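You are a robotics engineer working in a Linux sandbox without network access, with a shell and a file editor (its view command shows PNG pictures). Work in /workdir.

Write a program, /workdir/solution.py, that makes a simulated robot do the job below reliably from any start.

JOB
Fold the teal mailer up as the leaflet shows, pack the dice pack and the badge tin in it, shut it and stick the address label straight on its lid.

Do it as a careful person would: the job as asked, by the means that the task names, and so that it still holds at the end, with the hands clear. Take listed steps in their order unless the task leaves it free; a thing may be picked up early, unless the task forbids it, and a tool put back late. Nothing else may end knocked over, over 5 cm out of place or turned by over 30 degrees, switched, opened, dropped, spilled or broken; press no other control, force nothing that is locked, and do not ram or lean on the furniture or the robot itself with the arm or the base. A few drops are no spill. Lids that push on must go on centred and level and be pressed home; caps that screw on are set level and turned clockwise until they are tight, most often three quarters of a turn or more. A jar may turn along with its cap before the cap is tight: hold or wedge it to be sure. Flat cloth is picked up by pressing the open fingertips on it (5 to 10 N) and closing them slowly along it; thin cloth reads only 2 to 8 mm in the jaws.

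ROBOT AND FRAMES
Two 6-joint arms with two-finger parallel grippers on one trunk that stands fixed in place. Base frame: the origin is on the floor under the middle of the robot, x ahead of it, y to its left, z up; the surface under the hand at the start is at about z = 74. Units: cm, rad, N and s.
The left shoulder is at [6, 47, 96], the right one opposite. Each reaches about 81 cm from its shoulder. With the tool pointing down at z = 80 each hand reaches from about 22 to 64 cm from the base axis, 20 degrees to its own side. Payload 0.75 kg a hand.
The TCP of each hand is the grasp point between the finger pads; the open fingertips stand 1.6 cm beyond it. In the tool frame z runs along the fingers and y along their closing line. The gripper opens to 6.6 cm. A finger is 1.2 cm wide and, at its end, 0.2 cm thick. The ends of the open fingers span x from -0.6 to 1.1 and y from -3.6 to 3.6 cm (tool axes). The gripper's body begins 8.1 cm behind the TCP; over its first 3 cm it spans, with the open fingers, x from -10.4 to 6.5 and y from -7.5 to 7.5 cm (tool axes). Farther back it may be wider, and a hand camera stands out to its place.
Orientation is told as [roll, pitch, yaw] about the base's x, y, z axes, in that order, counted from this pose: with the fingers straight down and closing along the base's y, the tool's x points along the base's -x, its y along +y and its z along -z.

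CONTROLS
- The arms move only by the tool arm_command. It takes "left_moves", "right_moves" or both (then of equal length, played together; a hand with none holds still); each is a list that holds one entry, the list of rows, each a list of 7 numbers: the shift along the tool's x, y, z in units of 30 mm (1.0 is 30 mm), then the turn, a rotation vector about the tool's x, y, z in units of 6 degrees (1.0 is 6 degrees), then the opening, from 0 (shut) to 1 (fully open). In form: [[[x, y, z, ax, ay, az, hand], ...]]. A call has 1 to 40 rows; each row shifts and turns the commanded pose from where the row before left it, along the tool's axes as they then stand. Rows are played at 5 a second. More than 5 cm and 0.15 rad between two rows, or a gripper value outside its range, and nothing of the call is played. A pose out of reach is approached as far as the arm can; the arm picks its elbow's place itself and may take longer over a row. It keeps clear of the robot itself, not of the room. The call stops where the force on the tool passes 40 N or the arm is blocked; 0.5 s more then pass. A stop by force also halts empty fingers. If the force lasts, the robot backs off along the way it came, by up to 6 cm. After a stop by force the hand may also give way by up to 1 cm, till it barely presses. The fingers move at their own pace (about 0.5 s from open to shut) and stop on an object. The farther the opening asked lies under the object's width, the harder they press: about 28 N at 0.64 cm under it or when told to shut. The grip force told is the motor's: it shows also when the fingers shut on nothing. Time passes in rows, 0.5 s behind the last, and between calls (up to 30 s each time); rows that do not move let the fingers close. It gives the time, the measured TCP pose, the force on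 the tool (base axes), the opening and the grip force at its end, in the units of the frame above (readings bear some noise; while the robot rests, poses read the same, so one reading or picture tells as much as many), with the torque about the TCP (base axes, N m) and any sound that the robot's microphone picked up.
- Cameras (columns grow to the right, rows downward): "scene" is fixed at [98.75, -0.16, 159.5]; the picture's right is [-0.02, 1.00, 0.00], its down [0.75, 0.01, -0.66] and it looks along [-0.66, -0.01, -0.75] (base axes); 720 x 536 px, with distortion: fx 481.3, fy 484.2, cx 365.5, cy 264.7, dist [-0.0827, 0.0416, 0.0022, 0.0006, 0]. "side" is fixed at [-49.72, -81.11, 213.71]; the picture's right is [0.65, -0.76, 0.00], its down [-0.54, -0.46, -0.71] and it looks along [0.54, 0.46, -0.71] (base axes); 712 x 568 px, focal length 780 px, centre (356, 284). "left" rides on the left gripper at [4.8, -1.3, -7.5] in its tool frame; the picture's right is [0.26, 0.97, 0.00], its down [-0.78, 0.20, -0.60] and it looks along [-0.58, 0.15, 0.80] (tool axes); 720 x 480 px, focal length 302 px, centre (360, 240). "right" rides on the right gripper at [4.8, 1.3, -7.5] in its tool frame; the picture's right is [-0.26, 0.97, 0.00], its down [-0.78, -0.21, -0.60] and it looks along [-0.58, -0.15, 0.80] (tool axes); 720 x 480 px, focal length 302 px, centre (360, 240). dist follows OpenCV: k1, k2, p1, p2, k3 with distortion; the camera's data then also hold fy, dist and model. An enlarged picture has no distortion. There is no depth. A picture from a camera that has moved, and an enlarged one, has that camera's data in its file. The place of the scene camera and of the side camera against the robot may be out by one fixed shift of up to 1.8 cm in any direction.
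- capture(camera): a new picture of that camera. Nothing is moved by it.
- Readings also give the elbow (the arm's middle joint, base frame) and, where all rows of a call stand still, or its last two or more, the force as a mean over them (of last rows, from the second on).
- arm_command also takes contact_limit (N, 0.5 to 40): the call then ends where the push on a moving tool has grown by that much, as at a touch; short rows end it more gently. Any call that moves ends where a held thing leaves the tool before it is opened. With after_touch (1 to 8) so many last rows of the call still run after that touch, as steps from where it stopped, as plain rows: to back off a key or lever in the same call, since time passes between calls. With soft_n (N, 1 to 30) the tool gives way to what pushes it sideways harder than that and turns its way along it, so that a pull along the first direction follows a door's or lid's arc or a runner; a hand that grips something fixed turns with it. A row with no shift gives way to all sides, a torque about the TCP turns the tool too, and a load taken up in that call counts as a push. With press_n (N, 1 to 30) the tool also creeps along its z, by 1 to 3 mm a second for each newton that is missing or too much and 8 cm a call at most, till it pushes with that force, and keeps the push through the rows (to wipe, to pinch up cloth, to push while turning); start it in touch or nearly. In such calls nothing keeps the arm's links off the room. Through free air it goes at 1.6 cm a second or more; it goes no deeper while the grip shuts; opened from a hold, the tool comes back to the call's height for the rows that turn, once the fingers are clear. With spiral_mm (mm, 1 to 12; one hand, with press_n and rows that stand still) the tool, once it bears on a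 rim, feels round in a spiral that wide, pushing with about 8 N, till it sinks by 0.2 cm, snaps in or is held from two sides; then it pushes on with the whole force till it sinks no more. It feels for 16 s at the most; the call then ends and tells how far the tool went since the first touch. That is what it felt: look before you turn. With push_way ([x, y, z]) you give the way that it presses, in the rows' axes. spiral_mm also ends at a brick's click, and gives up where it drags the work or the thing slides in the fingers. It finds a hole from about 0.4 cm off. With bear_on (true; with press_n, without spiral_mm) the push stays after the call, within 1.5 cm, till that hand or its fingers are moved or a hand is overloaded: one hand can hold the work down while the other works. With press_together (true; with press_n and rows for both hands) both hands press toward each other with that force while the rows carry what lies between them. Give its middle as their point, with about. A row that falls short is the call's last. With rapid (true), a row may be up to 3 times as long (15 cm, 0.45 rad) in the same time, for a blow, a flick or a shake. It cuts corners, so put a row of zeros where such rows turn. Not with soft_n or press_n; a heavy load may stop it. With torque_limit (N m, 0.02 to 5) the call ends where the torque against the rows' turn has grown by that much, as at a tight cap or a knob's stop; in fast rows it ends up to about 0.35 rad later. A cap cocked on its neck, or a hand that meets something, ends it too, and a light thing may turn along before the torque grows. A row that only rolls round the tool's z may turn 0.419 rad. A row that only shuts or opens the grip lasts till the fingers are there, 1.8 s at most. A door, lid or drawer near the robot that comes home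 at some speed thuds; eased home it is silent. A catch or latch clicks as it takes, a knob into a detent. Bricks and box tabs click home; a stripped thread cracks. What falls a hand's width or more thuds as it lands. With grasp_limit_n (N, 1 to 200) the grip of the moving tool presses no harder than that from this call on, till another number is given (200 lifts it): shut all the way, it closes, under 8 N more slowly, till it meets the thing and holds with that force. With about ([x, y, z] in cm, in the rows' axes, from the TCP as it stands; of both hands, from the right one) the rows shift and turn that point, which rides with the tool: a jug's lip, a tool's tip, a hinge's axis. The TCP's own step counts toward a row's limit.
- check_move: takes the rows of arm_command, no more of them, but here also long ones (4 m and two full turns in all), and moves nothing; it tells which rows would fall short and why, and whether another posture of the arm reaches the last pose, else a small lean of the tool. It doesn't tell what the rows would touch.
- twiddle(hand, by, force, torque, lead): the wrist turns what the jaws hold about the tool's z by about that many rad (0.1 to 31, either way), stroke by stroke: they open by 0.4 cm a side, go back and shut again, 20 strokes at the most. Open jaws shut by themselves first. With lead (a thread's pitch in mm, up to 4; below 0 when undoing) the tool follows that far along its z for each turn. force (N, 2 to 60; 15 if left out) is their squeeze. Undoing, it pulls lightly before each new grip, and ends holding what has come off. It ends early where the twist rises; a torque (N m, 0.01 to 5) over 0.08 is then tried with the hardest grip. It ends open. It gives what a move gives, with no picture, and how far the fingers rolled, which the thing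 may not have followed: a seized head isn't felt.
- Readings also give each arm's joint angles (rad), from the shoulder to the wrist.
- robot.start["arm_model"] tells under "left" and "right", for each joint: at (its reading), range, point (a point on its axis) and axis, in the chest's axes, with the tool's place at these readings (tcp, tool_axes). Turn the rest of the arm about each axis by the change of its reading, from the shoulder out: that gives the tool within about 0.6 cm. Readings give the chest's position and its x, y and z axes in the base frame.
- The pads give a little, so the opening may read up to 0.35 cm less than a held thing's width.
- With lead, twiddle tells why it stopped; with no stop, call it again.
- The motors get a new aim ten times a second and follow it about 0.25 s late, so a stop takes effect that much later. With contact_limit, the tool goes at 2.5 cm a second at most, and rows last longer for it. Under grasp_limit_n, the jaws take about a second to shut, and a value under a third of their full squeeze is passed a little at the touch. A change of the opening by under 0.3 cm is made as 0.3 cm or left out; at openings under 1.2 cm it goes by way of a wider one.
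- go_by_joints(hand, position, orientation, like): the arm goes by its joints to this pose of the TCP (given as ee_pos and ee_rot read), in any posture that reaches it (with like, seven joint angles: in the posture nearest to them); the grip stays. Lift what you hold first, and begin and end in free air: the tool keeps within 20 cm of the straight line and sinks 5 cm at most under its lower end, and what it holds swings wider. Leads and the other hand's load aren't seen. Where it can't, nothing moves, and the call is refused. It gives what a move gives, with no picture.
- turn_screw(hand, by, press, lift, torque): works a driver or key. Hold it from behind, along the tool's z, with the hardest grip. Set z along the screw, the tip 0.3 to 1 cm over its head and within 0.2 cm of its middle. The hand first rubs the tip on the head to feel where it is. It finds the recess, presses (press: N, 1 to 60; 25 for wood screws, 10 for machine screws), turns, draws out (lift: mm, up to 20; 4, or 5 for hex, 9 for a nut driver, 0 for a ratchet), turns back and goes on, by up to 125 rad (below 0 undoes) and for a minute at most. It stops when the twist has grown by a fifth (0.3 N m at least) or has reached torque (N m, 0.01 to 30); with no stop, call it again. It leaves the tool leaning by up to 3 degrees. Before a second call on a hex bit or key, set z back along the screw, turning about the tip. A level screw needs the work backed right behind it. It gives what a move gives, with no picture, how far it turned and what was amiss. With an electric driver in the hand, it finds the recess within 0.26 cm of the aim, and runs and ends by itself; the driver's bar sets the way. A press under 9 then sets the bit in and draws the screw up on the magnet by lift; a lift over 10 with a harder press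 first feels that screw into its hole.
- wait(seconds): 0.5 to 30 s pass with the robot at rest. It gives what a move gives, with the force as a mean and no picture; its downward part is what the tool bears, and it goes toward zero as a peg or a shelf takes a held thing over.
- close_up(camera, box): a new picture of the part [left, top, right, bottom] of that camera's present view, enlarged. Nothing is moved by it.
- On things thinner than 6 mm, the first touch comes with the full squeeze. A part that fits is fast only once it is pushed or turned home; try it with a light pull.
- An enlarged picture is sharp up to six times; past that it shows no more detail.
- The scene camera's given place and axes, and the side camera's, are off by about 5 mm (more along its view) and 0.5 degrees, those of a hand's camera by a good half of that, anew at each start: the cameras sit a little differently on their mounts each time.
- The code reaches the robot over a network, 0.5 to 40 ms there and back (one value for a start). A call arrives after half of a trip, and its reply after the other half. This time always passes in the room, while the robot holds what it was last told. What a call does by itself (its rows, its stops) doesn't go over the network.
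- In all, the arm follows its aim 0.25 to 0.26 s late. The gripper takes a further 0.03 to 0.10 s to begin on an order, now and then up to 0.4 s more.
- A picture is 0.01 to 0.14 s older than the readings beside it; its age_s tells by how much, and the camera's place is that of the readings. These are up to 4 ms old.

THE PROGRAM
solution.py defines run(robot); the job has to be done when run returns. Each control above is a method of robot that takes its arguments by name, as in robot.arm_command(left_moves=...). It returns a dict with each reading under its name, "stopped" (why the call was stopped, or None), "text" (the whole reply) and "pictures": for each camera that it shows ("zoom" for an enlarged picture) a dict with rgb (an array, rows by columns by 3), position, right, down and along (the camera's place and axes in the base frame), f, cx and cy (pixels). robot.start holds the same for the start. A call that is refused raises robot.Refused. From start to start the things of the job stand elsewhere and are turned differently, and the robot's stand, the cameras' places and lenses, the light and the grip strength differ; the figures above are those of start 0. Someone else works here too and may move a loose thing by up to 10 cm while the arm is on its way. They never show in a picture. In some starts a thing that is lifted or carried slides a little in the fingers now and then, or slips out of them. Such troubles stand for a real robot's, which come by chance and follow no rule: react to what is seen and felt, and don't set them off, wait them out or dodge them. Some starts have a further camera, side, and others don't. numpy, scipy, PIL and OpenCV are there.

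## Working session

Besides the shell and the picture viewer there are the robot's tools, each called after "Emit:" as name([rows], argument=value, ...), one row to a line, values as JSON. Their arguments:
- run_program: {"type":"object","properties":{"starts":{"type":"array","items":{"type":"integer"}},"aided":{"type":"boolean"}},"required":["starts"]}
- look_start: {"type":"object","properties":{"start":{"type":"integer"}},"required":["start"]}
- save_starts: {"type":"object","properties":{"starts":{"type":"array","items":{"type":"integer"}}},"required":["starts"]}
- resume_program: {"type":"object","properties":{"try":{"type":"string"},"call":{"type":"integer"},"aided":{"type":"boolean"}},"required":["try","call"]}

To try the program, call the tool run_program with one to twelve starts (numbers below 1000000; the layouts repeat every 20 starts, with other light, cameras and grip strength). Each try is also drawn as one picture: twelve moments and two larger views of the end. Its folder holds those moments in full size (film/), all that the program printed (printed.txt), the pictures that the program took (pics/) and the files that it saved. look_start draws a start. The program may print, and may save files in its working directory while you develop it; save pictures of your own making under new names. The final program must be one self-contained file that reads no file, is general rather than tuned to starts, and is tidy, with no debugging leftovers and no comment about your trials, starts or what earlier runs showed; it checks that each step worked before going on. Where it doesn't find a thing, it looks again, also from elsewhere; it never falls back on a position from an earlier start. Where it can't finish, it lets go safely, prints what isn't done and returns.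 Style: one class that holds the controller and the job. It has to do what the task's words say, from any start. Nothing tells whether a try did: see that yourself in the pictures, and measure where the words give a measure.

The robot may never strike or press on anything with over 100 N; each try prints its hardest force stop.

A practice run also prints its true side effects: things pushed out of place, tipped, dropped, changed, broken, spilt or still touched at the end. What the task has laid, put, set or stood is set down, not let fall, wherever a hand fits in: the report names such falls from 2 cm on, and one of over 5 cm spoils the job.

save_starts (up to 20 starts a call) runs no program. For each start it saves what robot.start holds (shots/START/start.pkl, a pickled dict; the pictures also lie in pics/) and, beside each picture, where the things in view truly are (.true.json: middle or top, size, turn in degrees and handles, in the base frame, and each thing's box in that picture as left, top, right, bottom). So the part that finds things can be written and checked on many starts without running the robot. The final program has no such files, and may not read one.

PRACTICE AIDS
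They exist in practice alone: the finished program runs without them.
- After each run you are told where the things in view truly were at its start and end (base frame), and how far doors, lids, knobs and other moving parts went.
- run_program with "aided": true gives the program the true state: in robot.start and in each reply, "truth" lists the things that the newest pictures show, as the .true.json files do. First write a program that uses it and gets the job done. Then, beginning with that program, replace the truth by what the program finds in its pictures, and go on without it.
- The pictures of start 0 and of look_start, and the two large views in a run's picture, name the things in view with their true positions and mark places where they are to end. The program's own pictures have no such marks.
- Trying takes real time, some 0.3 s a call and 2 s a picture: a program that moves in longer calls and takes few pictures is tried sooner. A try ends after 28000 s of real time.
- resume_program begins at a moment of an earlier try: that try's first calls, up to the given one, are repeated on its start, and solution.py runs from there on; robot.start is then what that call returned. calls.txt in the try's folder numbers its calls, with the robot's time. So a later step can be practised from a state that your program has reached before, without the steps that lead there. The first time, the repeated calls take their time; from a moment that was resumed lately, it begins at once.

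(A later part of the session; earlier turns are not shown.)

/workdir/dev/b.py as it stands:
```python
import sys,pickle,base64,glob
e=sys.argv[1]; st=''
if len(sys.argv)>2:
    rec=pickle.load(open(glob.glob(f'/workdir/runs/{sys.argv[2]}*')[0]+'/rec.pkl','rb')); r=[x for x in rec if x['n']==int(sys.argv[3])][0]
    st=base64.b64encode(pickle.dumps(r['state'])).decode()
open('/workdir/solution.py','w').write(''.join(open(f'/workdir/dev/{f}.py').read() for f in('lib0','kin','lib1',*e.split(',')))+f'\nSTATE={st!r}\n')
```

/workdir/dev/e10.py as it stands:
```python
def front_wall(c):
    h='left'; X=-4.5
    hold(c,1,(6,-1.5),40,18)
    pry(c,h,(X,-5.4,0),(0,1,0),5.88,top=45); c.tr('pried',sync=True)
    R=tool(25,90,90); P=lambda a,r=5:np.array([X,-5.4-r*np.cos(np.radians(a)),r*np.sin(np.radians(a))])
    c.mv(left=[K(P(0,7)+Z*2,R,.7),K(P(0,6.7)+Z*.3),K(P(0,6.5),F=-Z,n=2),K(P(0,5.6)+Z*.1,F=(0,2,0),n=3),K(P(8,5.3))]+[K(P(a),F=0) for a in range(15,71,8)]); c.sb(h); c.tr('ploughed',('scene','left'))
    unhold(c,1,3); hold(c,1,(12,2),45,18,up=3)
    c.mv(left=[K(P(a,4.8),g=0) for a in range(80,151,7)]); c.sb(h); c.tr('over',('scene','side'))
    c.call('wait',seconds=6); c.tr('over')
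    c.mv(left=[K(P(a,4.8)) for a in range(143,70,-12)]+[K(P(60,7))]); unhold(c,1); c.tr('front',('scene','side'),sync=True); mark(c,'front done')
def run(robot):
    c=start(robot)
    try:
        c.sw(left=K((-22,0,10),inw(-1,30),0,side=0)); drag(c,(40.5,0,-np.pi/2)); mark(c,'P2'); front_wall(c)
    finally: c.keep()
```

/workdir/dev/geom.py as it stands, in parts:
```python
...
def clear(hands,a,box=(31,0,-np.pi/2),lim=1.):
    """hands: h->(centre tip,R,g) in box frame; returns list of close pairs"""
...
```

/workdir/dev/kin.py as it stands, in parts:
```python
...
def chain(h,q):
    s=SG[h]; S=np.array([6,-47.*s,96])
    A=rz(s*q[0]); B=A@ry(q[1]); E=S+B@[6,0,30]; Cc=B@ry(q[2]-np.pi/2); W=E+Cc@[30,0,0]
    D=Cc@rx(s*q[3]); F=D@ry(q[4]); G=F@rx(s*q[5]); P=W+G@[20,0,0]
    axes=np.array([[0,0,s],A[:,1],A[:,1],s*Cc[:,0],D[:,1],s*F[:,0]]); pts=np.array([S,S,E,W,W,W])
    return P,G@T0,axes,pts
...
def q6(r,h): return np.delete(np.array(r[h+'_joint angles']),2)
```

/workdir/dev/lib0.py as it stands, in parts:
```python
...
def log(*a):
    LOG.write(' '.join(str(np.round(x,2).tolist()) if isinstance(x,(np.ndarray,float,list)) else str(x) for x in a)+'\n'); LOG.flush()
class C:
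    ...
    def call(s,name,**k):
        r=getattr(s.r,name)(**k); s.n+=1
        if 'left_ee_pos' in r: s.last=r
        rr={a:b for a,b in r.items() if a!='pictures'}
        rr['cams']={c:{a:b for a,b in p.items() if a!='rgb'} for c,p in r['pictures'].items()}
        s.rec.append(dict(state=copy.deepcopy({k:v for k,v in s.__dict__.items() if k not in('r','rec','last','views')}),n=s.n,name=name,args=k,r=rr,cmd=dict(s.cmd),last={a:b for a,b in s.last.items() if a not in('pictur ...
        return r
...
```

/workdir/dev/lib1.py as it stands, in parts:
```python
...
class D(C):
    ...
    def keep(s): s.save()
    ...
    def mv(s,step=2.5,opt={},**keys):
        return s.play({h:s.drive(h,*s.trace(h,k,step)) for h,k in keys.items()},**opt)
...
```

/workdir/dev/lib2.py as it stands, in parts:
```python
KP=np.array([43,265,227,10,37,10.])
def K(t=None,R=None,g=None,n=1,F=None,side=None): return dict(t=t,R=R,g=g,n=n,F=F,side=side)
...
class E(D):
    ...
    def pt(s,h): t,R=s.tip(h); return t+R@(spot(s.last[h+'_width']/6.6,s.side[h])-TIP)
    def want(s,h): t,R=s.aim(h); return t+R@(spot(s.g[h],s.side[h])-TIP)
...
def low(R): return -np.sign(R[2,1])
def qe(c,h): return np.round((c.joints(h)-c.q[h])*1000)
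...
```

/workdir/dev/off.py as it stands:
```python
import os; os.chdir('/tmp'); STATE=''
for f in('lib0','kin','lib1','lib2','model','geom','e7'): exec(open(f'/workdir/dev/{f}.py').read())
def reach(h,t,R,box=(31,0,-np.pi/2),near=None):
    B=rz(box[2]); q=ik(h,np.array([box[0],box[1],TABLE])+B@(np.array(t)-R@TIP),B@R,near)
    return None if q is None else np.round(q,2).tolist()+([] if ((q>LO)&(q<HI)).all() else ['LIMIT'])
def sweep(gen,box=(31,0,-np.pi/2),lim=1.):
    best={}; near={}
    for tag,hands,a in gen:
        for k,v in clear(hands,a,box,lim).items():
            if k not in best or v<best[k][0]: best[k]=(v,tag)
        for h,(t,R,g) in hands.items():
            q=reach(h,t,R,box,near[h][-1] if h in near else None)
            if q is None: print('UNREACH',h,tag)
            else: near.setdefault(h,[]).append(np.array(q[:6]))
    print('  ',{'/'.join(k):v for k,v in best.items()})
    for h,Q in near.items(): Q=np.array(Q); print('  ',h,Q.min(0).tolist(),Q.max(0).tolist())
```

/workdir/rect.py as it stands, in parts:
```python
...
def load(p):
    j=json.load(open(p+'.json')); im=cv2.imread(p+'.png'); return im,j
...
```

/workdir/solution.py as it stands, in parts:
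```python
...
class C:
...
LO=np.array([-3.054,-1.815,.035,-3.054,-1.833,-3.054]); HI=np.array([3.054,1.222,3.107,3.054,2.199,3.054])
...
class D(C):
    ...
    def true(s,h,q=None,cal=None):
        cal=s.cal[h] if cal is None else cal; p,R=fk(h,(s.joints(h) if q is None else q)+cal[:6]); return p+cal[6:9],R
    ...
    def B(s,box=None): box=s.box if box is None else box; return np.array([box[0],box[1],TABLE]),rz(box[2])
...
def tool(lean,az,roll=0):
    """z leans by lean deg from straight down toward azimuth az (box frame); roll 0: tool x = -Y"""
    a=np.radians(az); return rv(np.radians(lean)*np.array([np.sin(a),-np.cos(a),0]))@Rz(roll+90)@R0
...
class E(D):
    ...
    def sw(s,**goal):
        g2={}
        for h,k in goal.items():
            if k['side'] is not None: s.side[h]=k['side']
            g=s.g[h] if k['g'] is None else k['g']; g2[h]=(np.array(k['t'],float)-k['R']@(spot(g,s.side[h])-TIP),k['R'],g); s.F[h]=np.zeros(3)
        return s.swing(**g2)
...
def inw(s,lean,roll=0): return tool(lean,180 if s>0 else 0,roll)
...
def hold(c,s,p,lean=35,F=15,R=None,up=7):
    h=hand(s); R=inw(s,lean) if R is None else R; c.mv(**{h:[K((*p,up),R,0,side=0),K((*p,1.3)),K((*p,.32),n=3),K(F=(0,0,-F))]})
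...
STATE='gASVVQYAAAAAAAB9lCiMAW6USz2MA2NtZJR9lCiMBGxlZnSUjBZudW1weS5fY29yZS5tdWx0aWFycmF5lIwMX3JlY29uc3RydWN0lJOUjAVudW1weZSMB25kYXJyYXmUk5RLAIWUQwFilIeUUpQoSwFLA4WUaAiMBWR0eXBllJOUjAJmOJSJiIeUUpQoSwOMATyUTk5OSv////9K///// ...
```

Emit:
resume_program(try="runs/023_start14", call=61, aided=true)

```text
start 14: the program crashed; ended at 142 s after 11 calls; force stops 0; side effects: mailer is still touched; picture: runs/024_start14/film.png
truly, at the start (base frame, cm): teal mailer middle [32.6, 1.7, 74.1], turned -103.0 degrees; dice pack middle [39.8, 39.2, 74.9], turned -36.0 degrees; teal mailer inside top [33.0, 1.7, 74.3], turned -103.0 degrees; badge tin middle [49.3, 39.2, 74.8], turned -11.0 degrees; address label middle [34.6, -36.4, 81.5], turned -88.0 degrees; teal mailer right back ear middle [38.1, -11.1, 74.1], turned to 0.0 degrees (shut 90.0, open 0.0); teal mailer right outer wall middle [29.9, -10.3, 74.1], turned to -0.0 degrees (shut 90.0, open 0.0); teal mailer right wall top middle [29.2, -13.5, 74.1], turned to 0.0 degrees (shut 90.0, open 0.0); teal mailer right inner wall middle [28.5, -16.6, 74.1], turned to 0.0 degrees (shut 90.0, open 0.0); teal mailer back wall middle [40.7, -0.1, 74.1], turned to -0.0 degrees (shut 90.0, open 0.0); teal mailer right front ear middle [22.1, -7.6, 74.1], turned to -0.0 degrees (shut 90.0, open 0.0); teal mailer right lid wing middle [46.5, -12.0, 74.1], turned to 0.0 degrees (shut 90.0, open 0.0); teal mailer left inner wall middle [36.6, 20.1, 74.1], turned to 0.0 degrees (shut 90.0, open 0.0); teal mailer left wall top middle [35.9, 17.0, 74.1], turned to 0.0 degrees (shut 90.0, open 0.0); teal mailer lid middle [48.7, -1.8, 74.1], turned to -0.0 degrees (shut 90.0, open 0.0); teal mailer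 front wall middle [24.4, 3.5, 74.1], turned to 0.0 degrees (shut 90.0, open 0.0)
truly, at the end (base frame, cm): teal mailer middle [41.1, 0.0, 74.1], turned -92.0 degrees; dice pack middle [39.8, 39.2, 74.9], turned -36.0 degrees; teal mailer inside top [41.5, 0.0, 74.3], turned -92.0 degrees; badge tin middle [49.3, 39.2, 74.8], turned -11.0 degrees; address label middle [34.6, -36.4, 81.5], turned -88.0 degrees; teal mailer right outer wall middle [40.6, -12.3, 74.2], turned to 0.1 degrees (shut 90.0, open 0.0); teal mailer right front ear middle [32.4, -11.0, 74.2], turned to 1.2 degrees (shut 90.0, open 0.0); teal mailer front wall middle [32.8, 0.4, 74.2], turned to 0.9 degrees (shut 90.0, open 0.0); teal mailer right wall top middle [40.4, -15.6, 74.2], turned to -0.1 degrees (shut 90.0, open 0.0); teal mailer right back ear middle [47.1, -11.6, 76.7], turned to -0.1 degrees (shut 90.0, open 0.0); teal mailer left front ear middle [33.4, 11.7, 74.2], turned to 0.2 degrees (shut 90.0, open 0.0); teal mailer back wall middle [47.7, -0.3, 76.9], turned to 66.0 degrees (shut 90.0, open 0.0); teal mailer right inner wall middle [40.3, -18.8, 74.2], turned to 0.1 degrees (shut 90.0, open 0.0); teal mailer right lid wing middle [50.6, -10.8, 84.4], turned to -1.5 degrees (shut 90.0, open 0.0); teal mailer left outer wall middle [41.6, 12.3, 74.2], turned to 0.4 degrees (shut 90.0, open 0.0); teal mailer lid middle [51.0, -0.4, 84.4], turned to 0.5 degrees (shut 90.0, open 0.0)
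truly, parts that move: teal mailer right back ear turns from 90 (shut) to 0 (open) degrees: 0 at the start, -0.1 to 0.2 on the way, -0.1 at the end; teal mailer right outer wall turns from 90 (shut) to 0 (open) degrees: -0 at the start, -1 to 0.3 on the way, 0.1 at the end; teal mailer right wall top turns from 90 (shut) to 0 (open) degrees: 0 at the start, -0.2 to 1.8 on the way, -0.1 at the end; teal mailer right inner wall turns from 90 (shut) to 0 (open) degrees: 0 at the start, 0 to 0.2 on the way, 0.1 at the end; teal mailer back wall turns from 90 (shut) to 0 (open) degrees: -0 at the start, -0.1 to 75.4 on the way, 66 at the end; teal mailer right front ear turns from 90 (shut) to 0 (open) degrees: -0 at the start, -0 to 1.3 on the way, 1.2 at the end; teal mailer right lid wing turns from 90 (shut) to 0 (open) degrees: 0 at the start, -1.5 to 0.4 on the way, -1.5 at the end; teal mailer left inner wall turns from 90 (shut) to 0 (open) degrees: 0 at the start, 0 to 0.3 on the way, 0.3 at the end
Traceback (most recent call last):
  File "solution.py", line 375, in run
    c.sw(left=K((-22,0,10),inw(-1,30),0,side=0)); drag(c,(40.5,0,-np.pi/2)); mark(c,'P2'); front_wall(c)
                                                                                           ~~~~~~~~~~^^^
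  File "solution.py", line 367, in front_wall
    c.mv(left=[K(P(0,7)+Z*2,R,.7),K(P(0,6.7)+Z*.3),K(P(0,6.5),F=-Z,n=2),K(P(0,5.6)+Z*.1,F=(0,2,0),n=3),K(P(8,5.3))]+[K(P(a),F=0) for a in range(15,71,8)]); c.sb(h); c.tr('ploughed',('scene','left'))
    ~~~~^^^^^^^^^^^^^^^^^^^^^^^^^^^^^^^^^^^^^^^^^^^^^^^^^^^^^^^^^^^^^^^^^^^^^^^^^^^^^^^^^^^^^^^^^^^^^^^^^^^^^^^^^^^^^^^^^^^^^^^^^^^^^^^^^^^^^^^^^^^^^^^^^^
  File "solution.py", line 196, in mv
    return s.play({h:s.drive(h,*s.trace(h,k,step)) for h,k in keys.items()},**opt)
                                ~~~~~~~^^^^^^^^^^
  File "solution.py", line 267, in trace
    q=s.solve(h,c0,Ru,q); qs.append(q); gs.append(gu); Fs.append(F0+(F-F0)*u); ats.append(spot(gu,sd))
  File "solution.py", line 178, in solve
    if ((q<LO+.02)|(q>HI-.02)).any(): raise ValueError(f'joint limit {h} {t} {np.round(q,2)}')
                                      ^^^^^^^^^^^^^^^^^^^^^^^^^^^^^^^^^^^^^^^^^^^^^^^^^^^^^^^^
ValueError: joint limit left [ -4.5026029  -10.58865624   3.88326793] [ 1.17  0.59  1.69 -0.43  0.76  3.08]
```

```bash
cd /workdir; dev/l
```

```text
/workdir/runs/024_start14
drag err [-0.05 0.77 0.0] [0.17 0.63 0.0]
drag err [-0.05 0.43 0.0] [0.14 0.28 0.0]
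drag err [-0.02 0.29 0.0] [0.13 0.22 0.0]
68 TRUTH dragged t 130.7 [40.7 0.2 74.1] -91.0 0 llw=17.9
MARK P2 68
72 TRUTH pried t 142.2 [41.1 0.0 74.1] -92.0 0 rfe=1.2 fw=0.9 bw=66.0 rlw=-1.5
    return s.play({h:s.drive(h,*s.trace(h,k,step)) for h,k in keys.items()},**opt)
                                ~~~~~~~^^^^^^^^^^
  File "solution.py", line 267, in trace
    q=s.solve(h,c0,Ru,q); qs.append(q); gs.append(gu); Fs.append(F0+(F-F0)*u); ats.append(spot(gu,sd))
  File "solution.py", line 178, in solve
    if ((q<LO+.02)|(q>HI-.02)).any(): raise ValueError(f'joint limit {h} {t} {np.round(q,2)}')
                                      ^^^^^^^^^^^^^^^^^^^^^^^^^^^^^^^^^^^^^^^^^^^^^^^^^^^^^^^^
ValueError: joint limit left [ -4.5026029  -10.58865624   3.88326793] [ 1.17  0.59  1.69 -0.43  0.76  3.08]
```

```bash
cd /workdir; cat > dev/dry.py <<'E'
# dry run of solution.py (built with a STATE): checks joint limits and clearance against c.ang
import os,sys,traceback
src=open('/workdir/solution.py').read(); os.chdir('/tmp'); exec(src); exec(open('/workdir/dev/geom.py').read())
LIM=float(sys.argv[1]) if len(sys.argv)>1 else .6
class Fake:
    start={h+k:v for h in H for k,v in(('_ee_pos',[30,0,100]),('_ee_rot',[0,0,0]),('_width',6.),('_joint angles',[0]*7))}
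def _call(s,name,**k): s.n+=1; return dict(stopped=None,text='',pictures={},truth=[])
_drive=E.drive
def drive(s,h,qs,gs,*a):
    s.dry[h]=list(zip(qs,gs)); return _drive(s,h,qs,gs,*a)
def play(s,paths,**k):
    n=max(len(v) for v in s.dry.values()); best={}; o,B=s.B(); s.n+=(n+39)//40
    line=[f.lineno for f in traceback.extract_stack() if f.name not in('play','mv','sw','swing','hold','unhold','pry')][-1]
    for i in list(range(0,n,2))+[n-1]:
        hands={}
        for h in H:
            q,g=s.dry[h][min(i,len(s.dry[h])-1)] if h in s.dry else (s.q[h],s.g[h]); p,R=s.true(h,q); hands[h]=(B.T@(p+R@TIP-o),B.T@R,g)
        for k_,v in clear(hands,getattr(s,'ang',{}),s.box,LIM).items():
            if k_[2] in getattr(s,'busy',()) or (k_[1].startswith('fing') and v>.15): continue
            k_=f'{k_[0]}.{k_[1][:4]}/{k_[2]}'
            if k_ not in best or v<best[k_][0]: best[k_]=(v,i)
    lim=[f'{h[0]}q{j}={q[j]:.2f}' for h in s.dry for j in range(6) for q in [max((q for q,g in s.dry[h]),key=lambda q:max(LO[j]-q[j],q[j]-HI[j]))] if min(q[j]-LO[j],HI[j]-q[j])<.2]
    lim+=[f'{h[0]}sing={m:.2f}' for h in s.dry for m in[min(abs(q[4]) for q,g in s.dry[h])] if m<.3]+[f'{h[0]}elbow={m:.2f}' for h in s.dry for m in[min(q[2] for q,g in s.dry[h])] if m<.6]
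    lim+=[f'{h[0]}jump={m:.2f}' for h in s.dry if len(s.dry[h])>1 for m in[np.abs(np.diff([q for q,g in s.dry[h]],axis=0)).max()] if m>.35]
    if best or lim: print(s.n,src.split('\n')[line-1].strip()[:50],'|',n,' '.join(f'{k}={v}@{i}' for k,(v,i) in best.items()),*lim)
    for h,v in s.dry.items(): s.g[h]=v[-1][1]
    s.dry={}; return dict(stopped=None)
E.dry={}; C.call=_call; E.drive=drive; E.play=play; E.tr=lambda s,*a,**k:{}; E.sb=lambda s,*a,**k:None; E.pt=E.want; E.keep=lambda s:None; DRY=True
D.joints=lambda s,h:s.q[h]
run(Fake())
E
python3 - <<'E'
s=open('/workdir/dev/e10.py').read()
s=s.replace("hold(c,1,(6,-1.5),40,18)","hold(c,1,(6,-1.5),F=18,R=inw(1,40,RR)); c.busy=['front','fearL','fearR']").replace("hold(c,1,(12,2),45,18,up=3)","hold(c,1,(12,2),F=18,up=3,R=inw(1,40,RR))")
s=s.replace("def front_wall","RR=-90\ndef front_wall").replace("R=tool(25,90,90)","R=tool(25,70,70)").replace("5.88,top=45)","5.88,top=45,R=tool(18,70,70))")
s=s.replace("        c.sw(left","        c.ang={'back':75,'wingL':18}; c.sw(left")
open('/workdir/dev/e10.py','w').write(s)
E
for r in -90 90 180 0; do echo RR $r; sed -i "s/^RR=.*/RR=$r/" dev/e10.py; python3 dev/b.py lib2,model,e7,e10 023 61; python3 dev/dry.py 2>&1 | tail -9 | cut -c1-250; done
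```

```text
RR -90
66 hold(c,1,(6,-1.5),F=18,R=inw(1,40,RR)); c.busy=['f | 25 r.big/innerR=0.6@22
67 pry(c,h,(X,-5.4,0),(0,1,0),5.88,top=45,R=tool(18,7 | 21 r.big/innerR=0.6@0
68 pry(c,h,(X,-5.4,0),(0,1,0),5.88,top=45,R=tool(18,7 | 10 r.big/innerR=0.6@0
69 c.mv(left=[K(P(0,7)+Z*2,R,.7),K(P(0,6.7)+Z*.3),K(P | 16 r.big/innerR=0.6@0 lq5=2.93
70 unhold(c,1,3); hold(c,1,(12,2),F=18,up=3,R=inw(1,4 | 7 r.big/innerR=0.6@0
RR 90
69 c.mv(left=[K(P(0,7)+Z*2,R,.7),K(P(0,6.7)+Z*.3),K(P | 16  lq5=2.93
RR 180
    run(Fake())
    ~~~^^^^^^^^
  File "<string>", line 376, in run
  File "<string>", line 365, in front_wall
  File "<string>", line 351, in hold
  File "<string>", line 196, in mv
  File "<string>", line 267, in trace
  File "<string>", line 178, in solve
ValueError: joint limit right [ 6.90625  -1.40625   7.021875] [0.65 0.53 1.82 1.18 0.58 3.17]
RR 0
66 hold(c,1,(6,-1.5),F=18,R=inw(1,40,RR)); c.busy=['f | 15 r.big/wingR=-0.1@6
67 pry(c,h,(X,-5.4,0),(0,1,0),5.88,top=45,R=tool(18,7 | 21 r.big/wingR=-0.1@0
68 pry(c,h,(X,-5.4,0),(0,1,0),5.88,top=45,R=tool(18,7 | 10 r.big/wingR=-0.1@0
69 c.mv(left=[K(P(0,7)+Z*2,R,.7),K(P(0,6.7)+Z*.3),K(P | 16 r.big/wingR=-0.1@0 lq5=2.93
70 unhold(c,1,3); hold(c,1,(12,2),F=18,up=3,R=inw(1,4 | 7 r.big/wingR=-0.1@0
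71 unhold(c,1,3); hold(c,1,(12,2),F=18,up=3,R=inw(1,4 | 10 r.big/wingR=-0.1@0
```

```bash
cd /workdir
sed -i "s/^RR=.*/RR=90/; s/,70,70)/,65,65)/g" dev/e10.py; python3 dev/b.py lib2,model,e7,e10 023 61; python3 dev/dry.py 2>&1 | tail -9 | cut -c1-250
```

```text
(no output)
```

Emit:
resume_program(try="runs/023_start14", call=61, aided=true)

```text
start 14: the program ran to its end; ended at 166 s after 25 calls; force stops 0; side effects: none; picture: runs/025_start14/film.png
truly, at the start (base frame, cm): teal mailer middle [32.6, 1.7, 74.1], turned -103.0 degrees; dice pack middle [39.8, 39.2, 74.9], turned -36.0 degrees; teal mailer inside top [33.0, 1.7, 74.3], turned -103.0 degrees; badge tin middle [49.3, 39.2, 74.8], turned -11.0 degrees; address label middle [34.6, -36.4, 81.5], turned -88.0 degrees; teal mailer right back ear middle [38.1, -11.1, 74.1], turned to 0.0 degrees (shut 90.0, open 0.0); teal mailer right outer wall middle [29.9, -10.3, 74.1], turned to -0.0 degrees (shut 90.0, open 0.0); teal mailer right wall top middle [29.2, -13.5, 74.1], turned to 0.0 degrees (shut 90.0, open 0.0); teal mailer right inner wall middle [28.5, -16.6, 74.1], turned to 0.0 degrees (shut 90.0, open 0.0); teal mailer back wall middle [40.7, -0.1, 74.1], turned to -0.0 degrees (shut 90.0, open 0.0); teal mailer right front ear middle [22.1, -7.6, 74.1], turned to -0.0 degrees (shut 90.0, open 0.0); teal mailer right lid wing middle [46.5, -12.0, 74.1], turned to 0.0 degrees (shut 90.0, open 0.0); teal mailer left inner wall middle [36.6, 20.1, 74.1], turned to 0.0 degrees (shut 90.0, open 0.0); teal mailer left wall top middle [35.9, 17.0, 74.1], turned to 0.0 degrees (shut 90.0, open 0.0); teal mailer lid middle [48.7, -1.8, 74.1], turned to -0.0 degrees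 (shut 90.0, open 0.0); teal mailer front wall middle [24.4, 3.5, 74.1], turned to 0.0 degrees (shut 90.0, open 0.0)
truly, at the end (base frame, cm): teal mailer middle [41.5, 0.5, 74.2], turned -92.0 degrees; dice pack middle [39.8, 39.2, 74.9], turned -36.0 degrees; teal mailer inside top [41.9, 0.5, 74.3], turned -92.0 degrees; badge tin middle [49.3, 39.2, 74.8], turned -11.0 degrees; address label middle [34.6, -36.4, 81.5], turned -88.0 degrees; teal mailer right back ear middle [47.3, -11.1, 76.8], turned to -0.1 degrees (shut 90.0, open 0.0); teal mailer right lid wing middle [50.0, -10.2, 84.8], turned to 0.3 degrees (shut 90.0, open 0.0); teal mailer right outer wall middle [41.0, -11.8, 74.2], turned to -0.0 degrees (shut 90.0, open 0.0); teal mailer right wall top middle [40.9, -15.1, 74.2], turned to 0.9 degrees (shut 90.0, open 0.0); teal mailer front wall middle [33.2, 0.9, 74.2], turned to 1.1 degrees (shut 90.0, open 0.0); teal mailer left front ear middle [33.8, 12.2, 74.2], turned to 0.2 degrees (shut 90.0, open 0.0); teal mailer right inner wall middle [40.7, -18.3, 74.2], turned to 0.1 degrees (shut 90.0, open 0.0); teal mailer right front ear middle [32.8, -10.5, 74.3], turned to 1.1 degrees (shut 90.0, open 0.0); teal mailer left outer wall middle [42.0, 12.8, 74.2], turned to 0.1 degrees (shut 90.0, open 0.0); teal mailer back wall middle [47.9, 0.2, 77.0], turned to 71.4 degrees (shut 90.0, open 0.0); teal mailer lid middle [50.4, 0.1, 84.7], turned to 0.7 degrees (shut 90.0, open 0.0)
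truly, parts that move: teal mailer right back ear turns from 90 (shut) to 0 (open) degrees: 0 at the start, -0.1 to 0 on the way, -0.1 at the end; teal mailer right outer wall turns from 90 (shut) to 0 (open) degrees: -0 at the start, -0.1 to -0 on the way, -0 at the end; teal mailer right wall top turns from 90 (shut) to 0 (open) degrees: 0 at the start, -0.2 to 0.9 on the way, 0.9 at the end; teal mailer right inner wall turns from 90 (shut) to 0 (open) degrees: 0 at the start, 0 to 0.2 on the way, 0.1 at the end; teal mailer back wall turns from 90 (shut) to 0 (open) degrees: -0 at the start, -0 to 75.1 on the way, 71.4 at the end; teal mailer right front ear turns from 90 (shut) to 0 (open) degrees: -0 at the start, -0 to 1.3 on the way, 1.1 at the end; teal mailer right lid wing turns from 90 (shut) to 0 (open) degrees: 0 at the start, 0 to 0.4 on the way, 0.3 at the end; teal mailer left inner wall turns from 90 (shut) to 0 (open) degrees: 0 at the start, 0 to 0.3 on the way, 0.2 at the end
```

```bash
cd /workdir; dev/l
```

```text
/workdir/runs/025_start14
drag err [-0.05 0.77 0.0] [0.17 0.63 0.0]
drag err [-0.05 0.43 0.0] [0.14 0.28 0.0]
drag err [-0.02 0.34 0.0] [0.13 0.23 0.0]
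68 TRUTH dragged t 130.5 [40.8 0.2 74.2] -91.0 0 llw=17.9
MARK P2 68
72 TRUTH pried t 143.2 [41.1 0.2 74.1] -92.0 0 rfe=1.2 bw=71.7 l=0.7
73  l tip [-4.54 -7.73 4.54] err [-0.04 -0.06 0.08] F [0.8 0.6 -1.2] w 4.58
75 TRUTH ploughed t 147.1 [41.1 0.2 74.1] -92.0 0 rfe=1.2 fw=1.1 bw=71.7 l=0.7
78  l tip [-4.71 -1.38 2.36] err [-0.21 -0.14 -0.04] F [-1.7 -1.6 3.4] w 0.0
80 TRUTH over t 154.5 [41.3 0.4 74.2] -93.0 0 rwt=0.9 fw=1.1 bw=71.4 rfe=1.2
82 TRUTH over t 161.1 [41.3 0.4 74.2] -93.0 0 rwt=0.9 fw=1.1 bw=71.4 rfe=1.2
86 TRUTH front t 165.8 [41.5 0.5 74.2] -92.0 0 rwt=0.9 fw=1.1 rfe=1.1 bw=71.4 l=0.7
MARK front done 86
```

```bash
cd /workdir; cat > dev/e11.py <<'E'
def ang(c,key):
    T={t['name']:t for t in c.call('capture',camera='scene').get('truth',[])}
    if 'teal mailer '+key not in T: T.update({t['name']:t for t in c.call('capture',camera='left').get('truth',[])})
    m=T.get('teal mailer')
    if m: c.box=np.array([*m['centre'][:2],np.radians(m['yaw'])])+c.gauge
    return T.get('teal mailer '+key,{}).get('now',-9),m and m['tilt']
def trial(c,lean,az,N,tops,X=-4.5,D=8):
    h='left'; d=np.array([0,1.,0]); hinge=np.array([X,-5.4,0]); L=5.88; e=hinge-d*L; R=tool(lean,az,az)
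    arc=lambda a:K(hinge-d*(L+.1)*np.cos(a)+Z*(L+.1)*np.sin(a),F=N*(d*np.cos(a)-Z*np.sin(a)))
    c.mv(**{h:[K(e-d*1+Z*2,R,.7,side=low(R)),K(e-d*.8+Z*.6),K(e-d*.6,n=2,F=-2*Z),K(e-d*.1,F=d*N-2*Z,n=2),K(F=d*N-D*Z,n=2)]}); out=[c.pt(h)-e]; a0=0
    pre=[K(F=d*N-Z,n=2)]
    for top in tops:
        c.mv(**{h:pre+[arc(np.radians(a)) for a in np.linspace(a0,top,3)[1:]]},step=5); pre=[]; a0=top; out+=['|',top,c.pt(h)-e,ang(c,'front wall')]
    log(lean,az,N,*out)
    c.mv(**{h:[K(c.want(h)-d*1.5,F=0),K(e-d*1.5+Z*2)]})
def run(robot):
    c=start(robot)
    try:
        c.ang={'back':72,'wingL':18}; hold(c,1,(6,-1.5),F=20,R=inw(1,40,90)); c.busy=['front','fearL','fearR']
        for lean,az,N in((18,65,4),(10,65,4),(18,75,4),(18,65,8),(26,65,4),(26,65,8)): trial(c,lean,az,N,(10,20))
    finally: c.keep()
E
python3 dev/b.py lib2,model,e7,e11 025 68; python3 dev/dry.py 2>&1 | tail -9 | cut -c1-250
```

```text
102 c.mv(**{h:[K(e-d*1+Z*2,R,.7,side=low(R)),K(e-d*.8+ | 9  lq5=2.89
103 c.mv(**{h:pre+[arc(np.radians(a)) for a in np.lins | 4  lq5=2.87
109 c.mv(**{h:[K(c.want(h)-d*1.5,F=0),K(e-d*1.5+Z*2)]} | 3  lq5=2.86
110 c.mv(**{h:[K(e-d*1+Z*2,R,.7,side=low(R)),K(e-d*.8+ | 10  lq5=2.89
111 c.mv(**{h:pre+[arc(np.radians(a)) for a in np.lins | 4  lq5=2.87
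117 c.mv(**{h:[K(c.want(h)-d*1.5,F=0),K(e-d*1.5+Z*2)]} | 5  lq5=2.86
```

Emit:
resume_program(try="runs/025_start14", call=68, aided=true)

```text
start 14: the program crashed; ended at 159 s after 20 calls; force stops 1, the hardest at 40 N; side effects: mailer is still touched; picture: runs/026_start14/film.png
truly, at the start (base frame, cm): teal mailer middle [32.6, 1.7, 74.1], turned -103.0 degrees; dice pack middle [39.8, 39.2, 74.9], turned -36.0 degrees; teal mailer inside top [33.0, 1.7, 74.3], turned -103.0 degrees; badge tin middle [49.3, 39.2, 74.8], turned -11.0 degrees; address label middle [34.6, -36.4, 81.5], turned -88.0 degrees; teal mailer right back ear middle [38.1, -11.1, 74.1], turned to 0.0 degrees (shut 90.0, open 0.0); teal mailer right outer wall middle [29.9, -10.3, 74.1], turned to -0.0 degrees (shut 90.0, open 0.0); teal mailer right wall top middle [29.2, -13.5, 74.1], turned to 0.0 degrees (shut 90.0, open 0.0); teal mailer right inner wall middle [28.5, -16.6, 74.1], turned to 0.0 degrees (shut 90.0, open 0.0); teal mailer back wall middle [40.7, -0.1, 74.1], turned to -0.0 degrees (shut 90.0, open 0.0); teal mailer right front ear middle [22.1, -7.6, 74.1], turned to -0.0 degrees (shut 90.0, open 0.0); teal mailer right lid wing middle [46.5, -12.0, 74.1], turned to 0.0 degrees (shut 90.0, open 0.0); teal mailer left inner wall middle [36.6, 20.1, 74.1], turned to 0.0 degrees (shut 90.0, open 0.0); teal mailer left wall top middle [35.9, 17.0, 74.1], turned to 0.0 degrees (shut 90.0, open 0.0); teal mailer lid middle [48.7, -1.8, 74.1], turned to -0.0 degrees (shut 90.0, open 0.0); teal mailer front wall middle [24.4, 3.5, 74.1], turned to 0.0 degrees (shut 90.0, open 0.0)
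truly, at the end (base frame, cm): teal mailer middle [42.9, -0.7, 74.1], turned -104.0 degrees; dice pack middle [39.8, 39.2, 74.9], turned -36.0 degrees; badge tin middle [49.3, 39.2, 74.8], turned -11.0 degrees; address label middle [34.6, -36.4, 81.5], turned -88.0 degrees; teal mailer front wall middle [34.8, 1.3, 74.4], turned to 4.0 degrees (shut 90.0, open 0.0); teal mailer right outer wall middle [40.0, -12.6, 74.2], turned to 0.5 degrees (shut 90.0, open 0.0); teal mailer left front ear middle [37.6, 12.3, 74.4], turned to 0.2 degrees (shut 90.0, open 0.0); teal mailer right front ear middle [32.2, -9.8, 74.4], turned to 1.1 degrees (shut 90.0, open 0.0); teal mailer right back ear middle [46.4, -13.2, 76.8], turned to -0.1 degrees (shut 90.0, open 0.0); teal mailer right wall top middle [39.2, -15.8, 74.2], turned to -0.2 degrees (shut 90.0, open 0.0); teal mailer back wall middle [49.1, -2.2, 77.0], turned to 70.9 degrees (shut 90.0, open 0.0); teal mailer right inner wall middle [38.5, -19.0, 74.2], turned to 0.1 degrees (shut 90.0, open 0.0); teal mailer left outer wall middle [45.8, 11.3, 74.2], turned to 0.1 degrees (shut 90.0, open 0.0); teal mailer right lid wing middle [49.2, -12.9, 84.7], turned to 0.3 degrees (shut 90.0, open 0.0); teal mailer left wall top middle [46.6, 14.5, 74.2], turned to -0.2 degrees (shut 90.0, open 0.0); teal mailer lid middle [51.7, -2.8, 84.7], turned to 0.3 degrees (shut 90.0, open 0.0)
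truly, parts that move: teal mailer right back ear turns from 90 (shut) to 0 (open) degrees: 0 at the start, -0.1 to 0 on the way, -0.1 at the end; teal mailer right outer wall turns from 90 (shut) to 0 (open) degrees: -0 at the start, -0 to 0.5 on the way, 0.5 at the end; teal mailer right wall top turns from 90 (shut) to 0 (open) degrees: 0 at the start, -0.2 to 0.3 on the way, -0.2 at the end; teal mailer right inner wall turns from 90 (shut) to 0 (open) degrees: 0 at the start, 0 to 0.2 on the way, 0.1 at the end; teal mailer back wall turns from 90 (shut) to 0 (open) degrees: -0 at the start, -0 to 75.1 on the way, 70.9 at the end; teal mailer right front ear turns from 90 (shut) to 0 (open) degrees: -0 at the start, -0 to 1.3 on the way, 1.1 at the end; teal mailer right lid wing turns from 90 (shut) to 0 (open) degrees: 0 at the start, 0 to 0.4 on the way, 0.3 at the end; teal mailer left inner wall turns from 90 (shut) to 0 (open) degrees: 0 at the start, 0 to 0.3 on the way, 0.2 at the end
Traceback (most recent call last):
  File "solution.py", line 381, in run
    for lean,az,N in((18,65,4),(10,65,4),(18,75,4),(18,65,8),(26,65,4),(26,65,8)): trial(c,lean,az,N,(10,20))
                                                                                   ~~~~~^^^^^^^^^^^^^^^^^^^^^
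  File "solution.py", line 371, in trial
    c.mv(**{h:[K(e-d*1+Z*2,R,.7,side=low(R)),K(e-d*.8+Z*.6),K(e-d*.6,n=2,F=-2*Z),K(e-d*.1,F=d*N-2*Z,n=2),K(F=d*N-D*Z,n=2)]}); out=[c.pt(h)-e]; a0=0
    ~~~~^^^^^^^^^^^^^^^^^^^^^^^^^^^^^^^^^^^^^^^^^^^^^^^^^^^^^^^^^^^^^^^^^^^^^^^^^^^^^^^^^^^^^^^^^^^^^^^^^^^^^^^^^^^^^^^^^^^^
  File "solution.py", line 196, in mv
    return s.play({h:s.drive(h,*s.trace(h,k,step)) for h,k in keys.items()},**opt)
           ~~~~~~^^^^^^^^^^^^^^^^^^^^^^^^^^^^^^^^^^^^^^^^^^^^^^^^^^^^^^^^^^^^^^^^^
  File "solution.py", line 299, in _play
    raise Stop(r['stopped'])
<run_path>.Stop: stopped in row 11 (right hand): the force on the tool passed its limit at 40 N (the readings are from after the stop); the commanded pose is now the measured one
```

```bash
cd /workdir; dev/l
```

```text
/workdir/runs/026_start14
18 65 4 [-0.1 -0.28 0.0] | 10 [-1.26 2.49 1.18] (0.0 0) | 20 [-0.8 2.34 2.34] (0.0 0)
10 65 4 [-0.45 0.04 -0.01] | 10 [-1.22 2.63 1.33] (0.0 0) | 20 [-1.14 2.46 2.14] (0.0 0)
18 75 4 [-0.29 0.06 -0.07] | 10 [-1.15 2.28 1.33] (1.1 0) | 20 [-1.15 2.13 2.19] (1.1 0)
STOP stopped in row 11 (right hand): the force on the tool passed its limit at 40 N (the readings are from after the stop); the commanded pose is now the measured one
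    c.mv(**{h:[K(e-d*1+Z*2,R,.7,side=low(R)),K(e-d*.8+Z*.6),K(e-d*.6,n=2,F=-2*Z),K(e-d*.1,F=d*N-2*Z,n=2),K(F=d*N-D*Z,n=2)]}); out=[c.pt(h)-e]; a0=0
    ~~~~^^^^^^^^^^^^^^^^^^^^^^^^^^^^^^^^^^^^^^^^^^^^^^^^^^^^^^^^^^^^^^^^^^^^^^^^^^^^^^^^^^^^^^^^^^^^^^^^^^^^^^^^^^^^^^^^^^^^
  File "solution.py", line 196, in mv
    return s.play({h:s.drive(h,*s.trace(h,k,step)) for h,k in keys.items()},**opt)
           ~~~~~~^^^^^^^^^^^^^^^^^^^^^^^^^^^^^^^^^^^^^^^^^^^^^^^^^^^^^^^^^^^^^^^^^
  File "solution.py", line 299, in _play
    raise Stop(r['stopped'])
<run_path>.Stop: stopped in row 11 (right hand): the force on the tool passed its limit at 40 N (the readings are from after the stop); the commanded pose is now the measured one
```

```bash
cd /workdir; python3 - <<'E'
s=open('dev/e11.py').read()
s=s[:s.index('def trial')]+'''def zoom(c): c.call('close_up',camera='left',box=[250,150,610,390])
def trial(c,lean,az,N,X=-3,D=8,pics=True):
    h='left'; d=np.array([0,1.,0]); hinge=np.array([X,-5.4,0]); L=5.88; e=hinge-d*L; R=tool(lean,az,az)
    c.mv(**{h:[K(e-d*1+Z*2,R,.7,side=low(R)),K(e-d*.9+Z*.6),K(e-d*.8,n=2,F=-2*Z),K(e-d*.3,F=d*N-2*Z,n=2),K(F=d*N-D*Z,n=2)]}); log(lean,az,N,c.pt(h)-e,qe(c,h))
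    for z,Fz in((0,-1),(.2,0),(.5,0),(1,0)):
        if pics: zoom(c)
        c.mv(**{h:[K(e-d*.3+Z*z,F=d*N+Z*Fz,n=2)]}); b=c.box.copy(); log('   ',z,c.pt(h)-e,qe(c,h),ang(c,'front wall'),(c.box-b)*[1,1,57])
    c.mv(**{h:[K(c.want(h)-d*1.5,F=0),K(e-d*1.5+Z*2)]})
def run(robot):
    c=start(robot)
    try:
        c.ang={'back':72,'wingL':18}; hold(c,1,(3,-1.5),F=18,R=inw(1,45,120)); c.busy=['front','fearL','fearR']
        trial(c,18,65,3); trial(c,18,80,2,pics=False); trial(c,18,80,4,pics=False)
    finally: c.keep()
'''
open('dev/e11.py','w').write(s)
E
python3 dev/b.py lib2,model,e7,e11 025 68; python3 dev/dry.py 2>&1 | tail -5 | cut -c1-250
```

```text
101 c.mv(**{h:[K(c.want(h)-d*1.5,F=0),K(e-d*1.5+Z*2)]} | 2  lq5=2.86
115 c.mv(**{h:[K(c.want(h)-d*1.5,F=0),K(e-d*1.5+Z*2)]} | 3  lq5=2.86
```

Emit:
resume_program(try="runs/025_start14", call=68, aided=true)

```text
start 14: the program ran to its end; ended at 162 s after 35 calls; force stops 0; side effects: mailer is still touched; picture: runs/027_start14/film.png
truly, at the start (base frame, cm): teal mailer middle [32.6, 1.7, 74.1], turned -103.0 degrees; dice pack middle [39.8, 39.2, 74.9], turned -36.0 degrees; teal mailer inside top [33.0, 1.7, 74.3], turned -103.0 degrees; badge tin middle [49.3, 39.2, 74.8], turned -11.0 degrees; address label middle [34.6, -36.4, 81.5], turned -88.0 degrees; teal mailer right back ear middle [38.1, -11.1, 74.1], turned to 0.0 degrees (shut 90.0, open 0.0); teal mailer right outer wall middle [29.9, -10.3, 74.1], turned to -0.0 degrees (shut 90.0, open 0.0); teal mailer right wall top middle [29.2, -13.5, 74.1], turned to 0.0 degrees (shut 90.0, open 0.0); teal mailer right inner wall middle [28.5, -16.6, 74.1], turned to 0.0 degrees (shut 90.0, open 0.0); teal mailer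 back wall middle [40.7, -0.1, 74.1], turned to -0.0 degrees (shut 90.0, open 0.0); teal mailer right front ear middle [22.1, -7.6, 74.1], turned to -0.0 degrees (shut 90.0, open 0.0); teal mailer right lid wing middle [46.5, -12.0, 74.1], turned to 0.0 degrees (shut 90.0, open 0.0); teal mailer left inner wall middle [36.6, 20.1, 74.1], turned to 0.0 degrees (shut 90.0, open 0.0); teal mailer left wall top middle [35.9, 17.0, 74.1], turned to 0.0 degrees (shut 90.0, open 0.0); teal mailer lid middle [48.7, -1.8, 74.1], turned to -0.0 degrees (shut 90.0, open 0.0); teal mailer front wall middle [24.4, 3.5, 74.1], turned to 0.0 degrees (shut 90.0, open 0.0)
truly, at the end (base frame, cm): teal mailer middle [41.0, 0.2, 74.1], turned -92.0 degrees; dice pack middle [39.8, 39.2, 74.9], turned -36.0 degrees; teal mailer inside top [41.4, 0.2, 74.3], turned -92.0 degrees; badge tin middle [49.3, 39.2, 74.8], turned -11.0 degrees; address label middle [34.6, -36.4, 81.5], turned -88.0 degrees; teal mailer front wall middle [32.7, 0.4, 74.2], turned to 0.1 degrees (shut 90.0, open 0.0); teal mailer right outer wall middle [40.7, -12.1, 74.2], turned to 0.0 degrees (shut 90.0, open 0.0); teal mailer back wall middle [47.3, 0.0, 77.0], turned to 71.9 degrees (shut 90.0, open 0.0); teal mailer left front ear middle [33.1, 11.8, 74.2], turned to 0.2 degrees (shut 90.0, open 0.0); teal mailer right front ear middle [32.5, -10.9, 74.2], turned to 1.1 degrees (shut 90.0, open 0.0); teal mailer right back ear middle [47.0, -11.3, 76.8], turned to -0.1 degrees (shut 90.0, open 0.0); teal mailer right wall top middle [40.6, -15.4, 74.2], turned to -0.2 degrees (shut 90.0, open 0.0); teal mailer lid middle [49.8, 0.0, 84.8], turned to 0.7 degrees (shut 90.0, open 0.0); teal mailer right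 inner wall middle [40.5, -18.6, 74.2], turned to 0.1 degrees (shut 90.0, open 0.0); teal mailer right lid wing middle [49.5, -10.4, 84.8], turned to 0.3 degrees (shut 90.0, open 0.0); teal mailer left outer wall middle [41.4, 12.5, 74.2], turned to 0.2 degrees (shut 90.0, open 0.0)
truly, parts that move: teal mailer right back ear turns from 90 (shut) to 0 (open) degrees: 0 at the start, -0.1 to 0 on the way, -0.1 at the end; teal mailer right outer wall turns from 90 (shut) to 0 (open) degrees: -0 at the start, -0 to -0 on the way, 0 at the end; teal mailer right wall top turns from 90 (shut) to 0 (open) degrees: 0 at the start, -0.2 to 0 on the way, -0.2 at the end; teal mailer right inner wall turns from 90 (shut) to 0 (open) degrees: 0 at the start, 0 to 0.1 on the way, 0.1 at the end; teal mailer back wall turns from 90 (shut) to 0 (open) degrees: -0 at the start, -0 to 72 on the way, 71.9 at the end; teal mailer right front ear turns from 90 (shut) to 0 (open) degrees: -0 at the start, -0 to 1.2 on the way, 1.1 at the end; teal mailer right lid wing turns from 90 (shut) to 0 (open) degrees: 0 at the start, 0 to 0.3 on the way, 0.3 at the end; teal mailer left inner wall turns from 90 (shut) to 0 (open) degrees: 0 at the start, 0 to 0.2 on the way, 0.2 at the end
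```

```bash
cd /workdir; dev/l; ls runs/027*/pics | grep zoom.png; dev/m 027 2 600 '*zoom'
```

```text
/workdir/runs/027_start14
18 65 3 [0.01 -0.31 0.01] [4.0 0.0 1.0 -16.0 0.0 6.0]
    0 [0.0 -0.29 0.02] [5.0 0.0 -1.0 -19.0 2.0 3.0] (0.1 0) [-0.12 0.27 -0.52]
    0.2 [0.13 -0.18 0.29] [5.0 1.0 -3.0 -26.0 0.0 11.0] (1.4 0) [0.0 0.0 0.0]
    0.5 [-0.84 1.67 0.68] [-35.0 -3.0 2.0 -37.0 -8.0 5.0] (0.7 0) [0.0 0.0 0.0]
    1 [-0.88 1.71 1.21] [-35.0 -3.0 3.0 -39.0 -7.0 2.0] (0.7 0) [0.0 0.0 0.0]
18 80 2 [0.02 -0.39 0.0] [3.0 0 0.0 -4.0 1.0 -8.0]
    0 [-0.09 0.04 0] [-3.0 2.0 -3.0 -15.0 2.0 -1.0] (0.7 0) [0.0 0.0 0.0]
    0.2 [-0.09 0.02 0.2] [-2.0 2.0 -2.0 -15.0 1.0 0] (2.2 0) [0.0 0.0 0.0]
    0.5 [-0.1 -0.01 0.37] [-2.0 4.0 -1.0 -19.0 -2.0 6.0] (4.1 0) [0.0 0.0 0.0]
    1 [-0.63 1.03 1.19] [-23.0 -3.0 0 -23.0 3.0 1.0] (0.4 0) [0.0 0.0 0.0]
18 80 4 [-0.31 0.02 0.03] [-4.0 -2.0 4.0 -17.0 1.0 -5.0]
    0 [-0.31 0.04 0.04] [-2.0 -2.0 3.0 -26.0 3.0 -3.0] (0.3 0) [0.0 0.0 0.0]
    0.2 [-0.37 0.12 0.07] [-2.0 2.0 4.0 -34.0 1.0 2.0] (0.6 0) [0.0 -0.1 0.0]
    0.5 [-0.49 0.16 0.25] [-2.0 3.0 8.0 -41.0 -2.0 12.0] (2.6 0) [0.1 0.0 -0.99]
    1 [-0.31 0.05 0.79] [2.0 4.0 5.0 -41.0 -3.0 5.0] (7.7 0) [0.0 0.0 0.0]
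099_zoom.png
102_zoom.png
105_zoom.png
108_zoom.png
```

View /workdir/v/a.png

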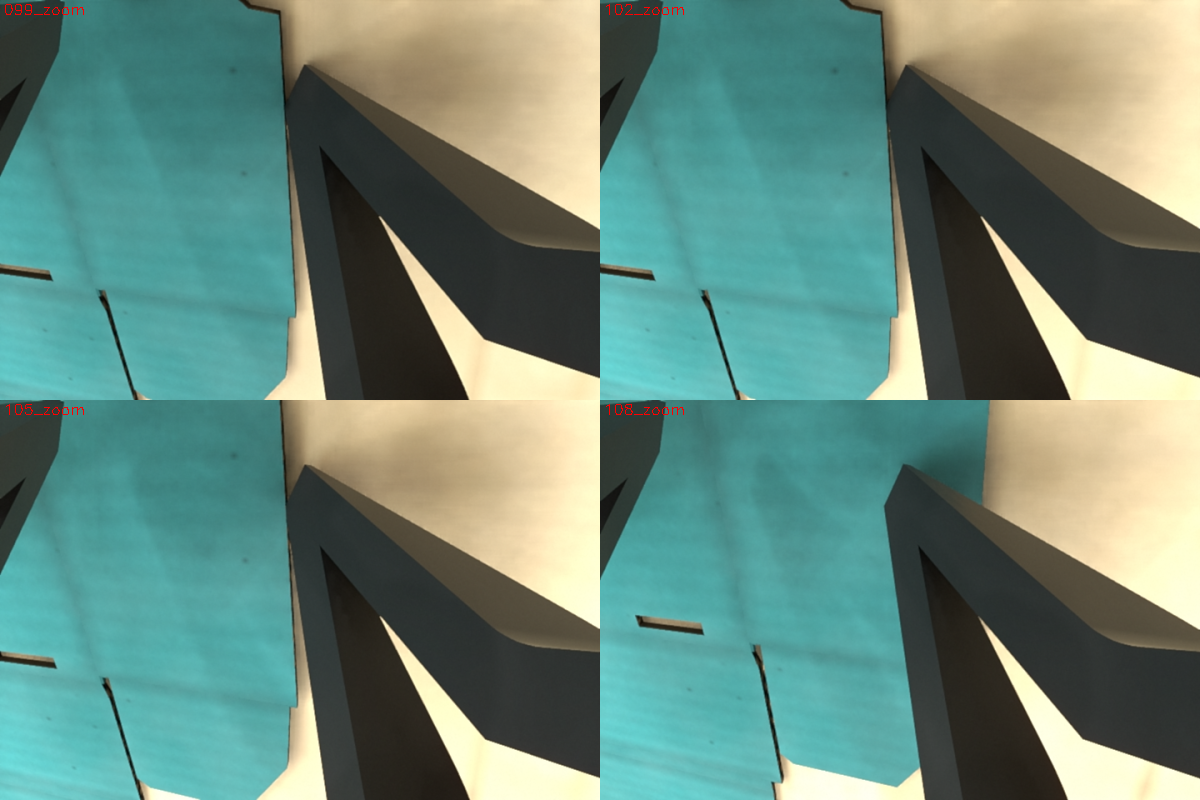

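```bash
cd /workdir; cat > /tmp/o2.py <<'E'
exec(open('/workdir/dev/off.py').read())
import glob
rec=pickle.load(open(glob.glob('/workdir/runs/023*')[0]+'/rec.pkl','rb'))
for r in rec:
    if r['n'] in(43,47,49,51,53,54,57):
        q=q6(r['last'],'left'); qn=r['state']['q']['left']; P,R,a,p=chain('left',q); J=np.cross(a,(P+R@TIP-p)/100)
        tau=(qn-q)*KP; w=1/np.array([.1,2,1.5,.04,.15,.03]); F=np.linalg.lstsq(J*w[:,None],tau*w,rcond=None)[0]
        print(r['n'],np.round((q-qn)*1000),np.round(tau,2),'F on card (base)',np.round(F,2),np.round(J[0],2),np.round(J[3],2),r['last']['left_ft_force'])
E
python3 /tmp/o2.py
```

```text
43 [-5. -4.  1.  4. -0. -7.] [ 0.23  1.05 -0.13 -0.04  0.01  0.07] F on card (base) [-0.16 -0.38 -0.51] [-0.36 -0.47 -0.  ] [ 0.06 -0.12  0.14] [3.8, -0.6, 4.6]
47 [-7. -2. -0. 10. -8.  3.] [ 0.28  0.45  0.06 -0.1   0.31 -0.03] F on card (base) [-1.33  0.39  0.98] [-0.34 -0.43 -0.  ] [ 0.16 -0.01  0.11] [13.9, -5.1, -10.3]
49 [-16.  -4.  -6.   2.   4.  17.] [ 0.68  1.03  1.32 -0.02 -0.15 -0.17] F on card (base) [ 0.66 -2.75 -1.19] [-0.33 -0.33 -0.  ] [0.19 0.03 0.06] [8.6, -1.0, -5.8]
51 [-13.  -4.   4.   2.  12.   0.] [ 0.57  1.13 -0.86 -0.02 -0.46 -0.  ] F on card (base) [ 0.84 -3.43 -2.39] [-0.33 -0.25 -0.  ] [ 0.21  0.06 -0.01] [0.0, 10.2, 8.8]
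53 [-10.  -1.   6.   9.  12.   0.] [ 0.44  0.34 -1.31 -0.09 -0.46 -0.  ] F on card (base) [ 0.05 -1.9  -2.18] [-0.33 -0.25 -0.  ] [ 0.21  0.06 -0.01] [-0.7, 8.4, 7.6]
54 [-8. -3.  3.  7. -2. -3.] [ 0.33  0.77 -0.75 -0.07  0.08  0.03] F on card (base) [-0.35 -0.6   0.03] [-0.34 -0.35 -0.  ] [0.18 0.01 0.08] [-7.6, 3.8, 9.2]
57 [ 2. -0.  0. 12. -3. -6.] [-0.08  0.07 -0.08 -0.12  0.13  0.06] F on card (base) [-0.93  1.    0.46] [-0.29 -0.35 -0.  ] [0.18 0.01 0.08] [8.5, -2.3, -9.4]
```

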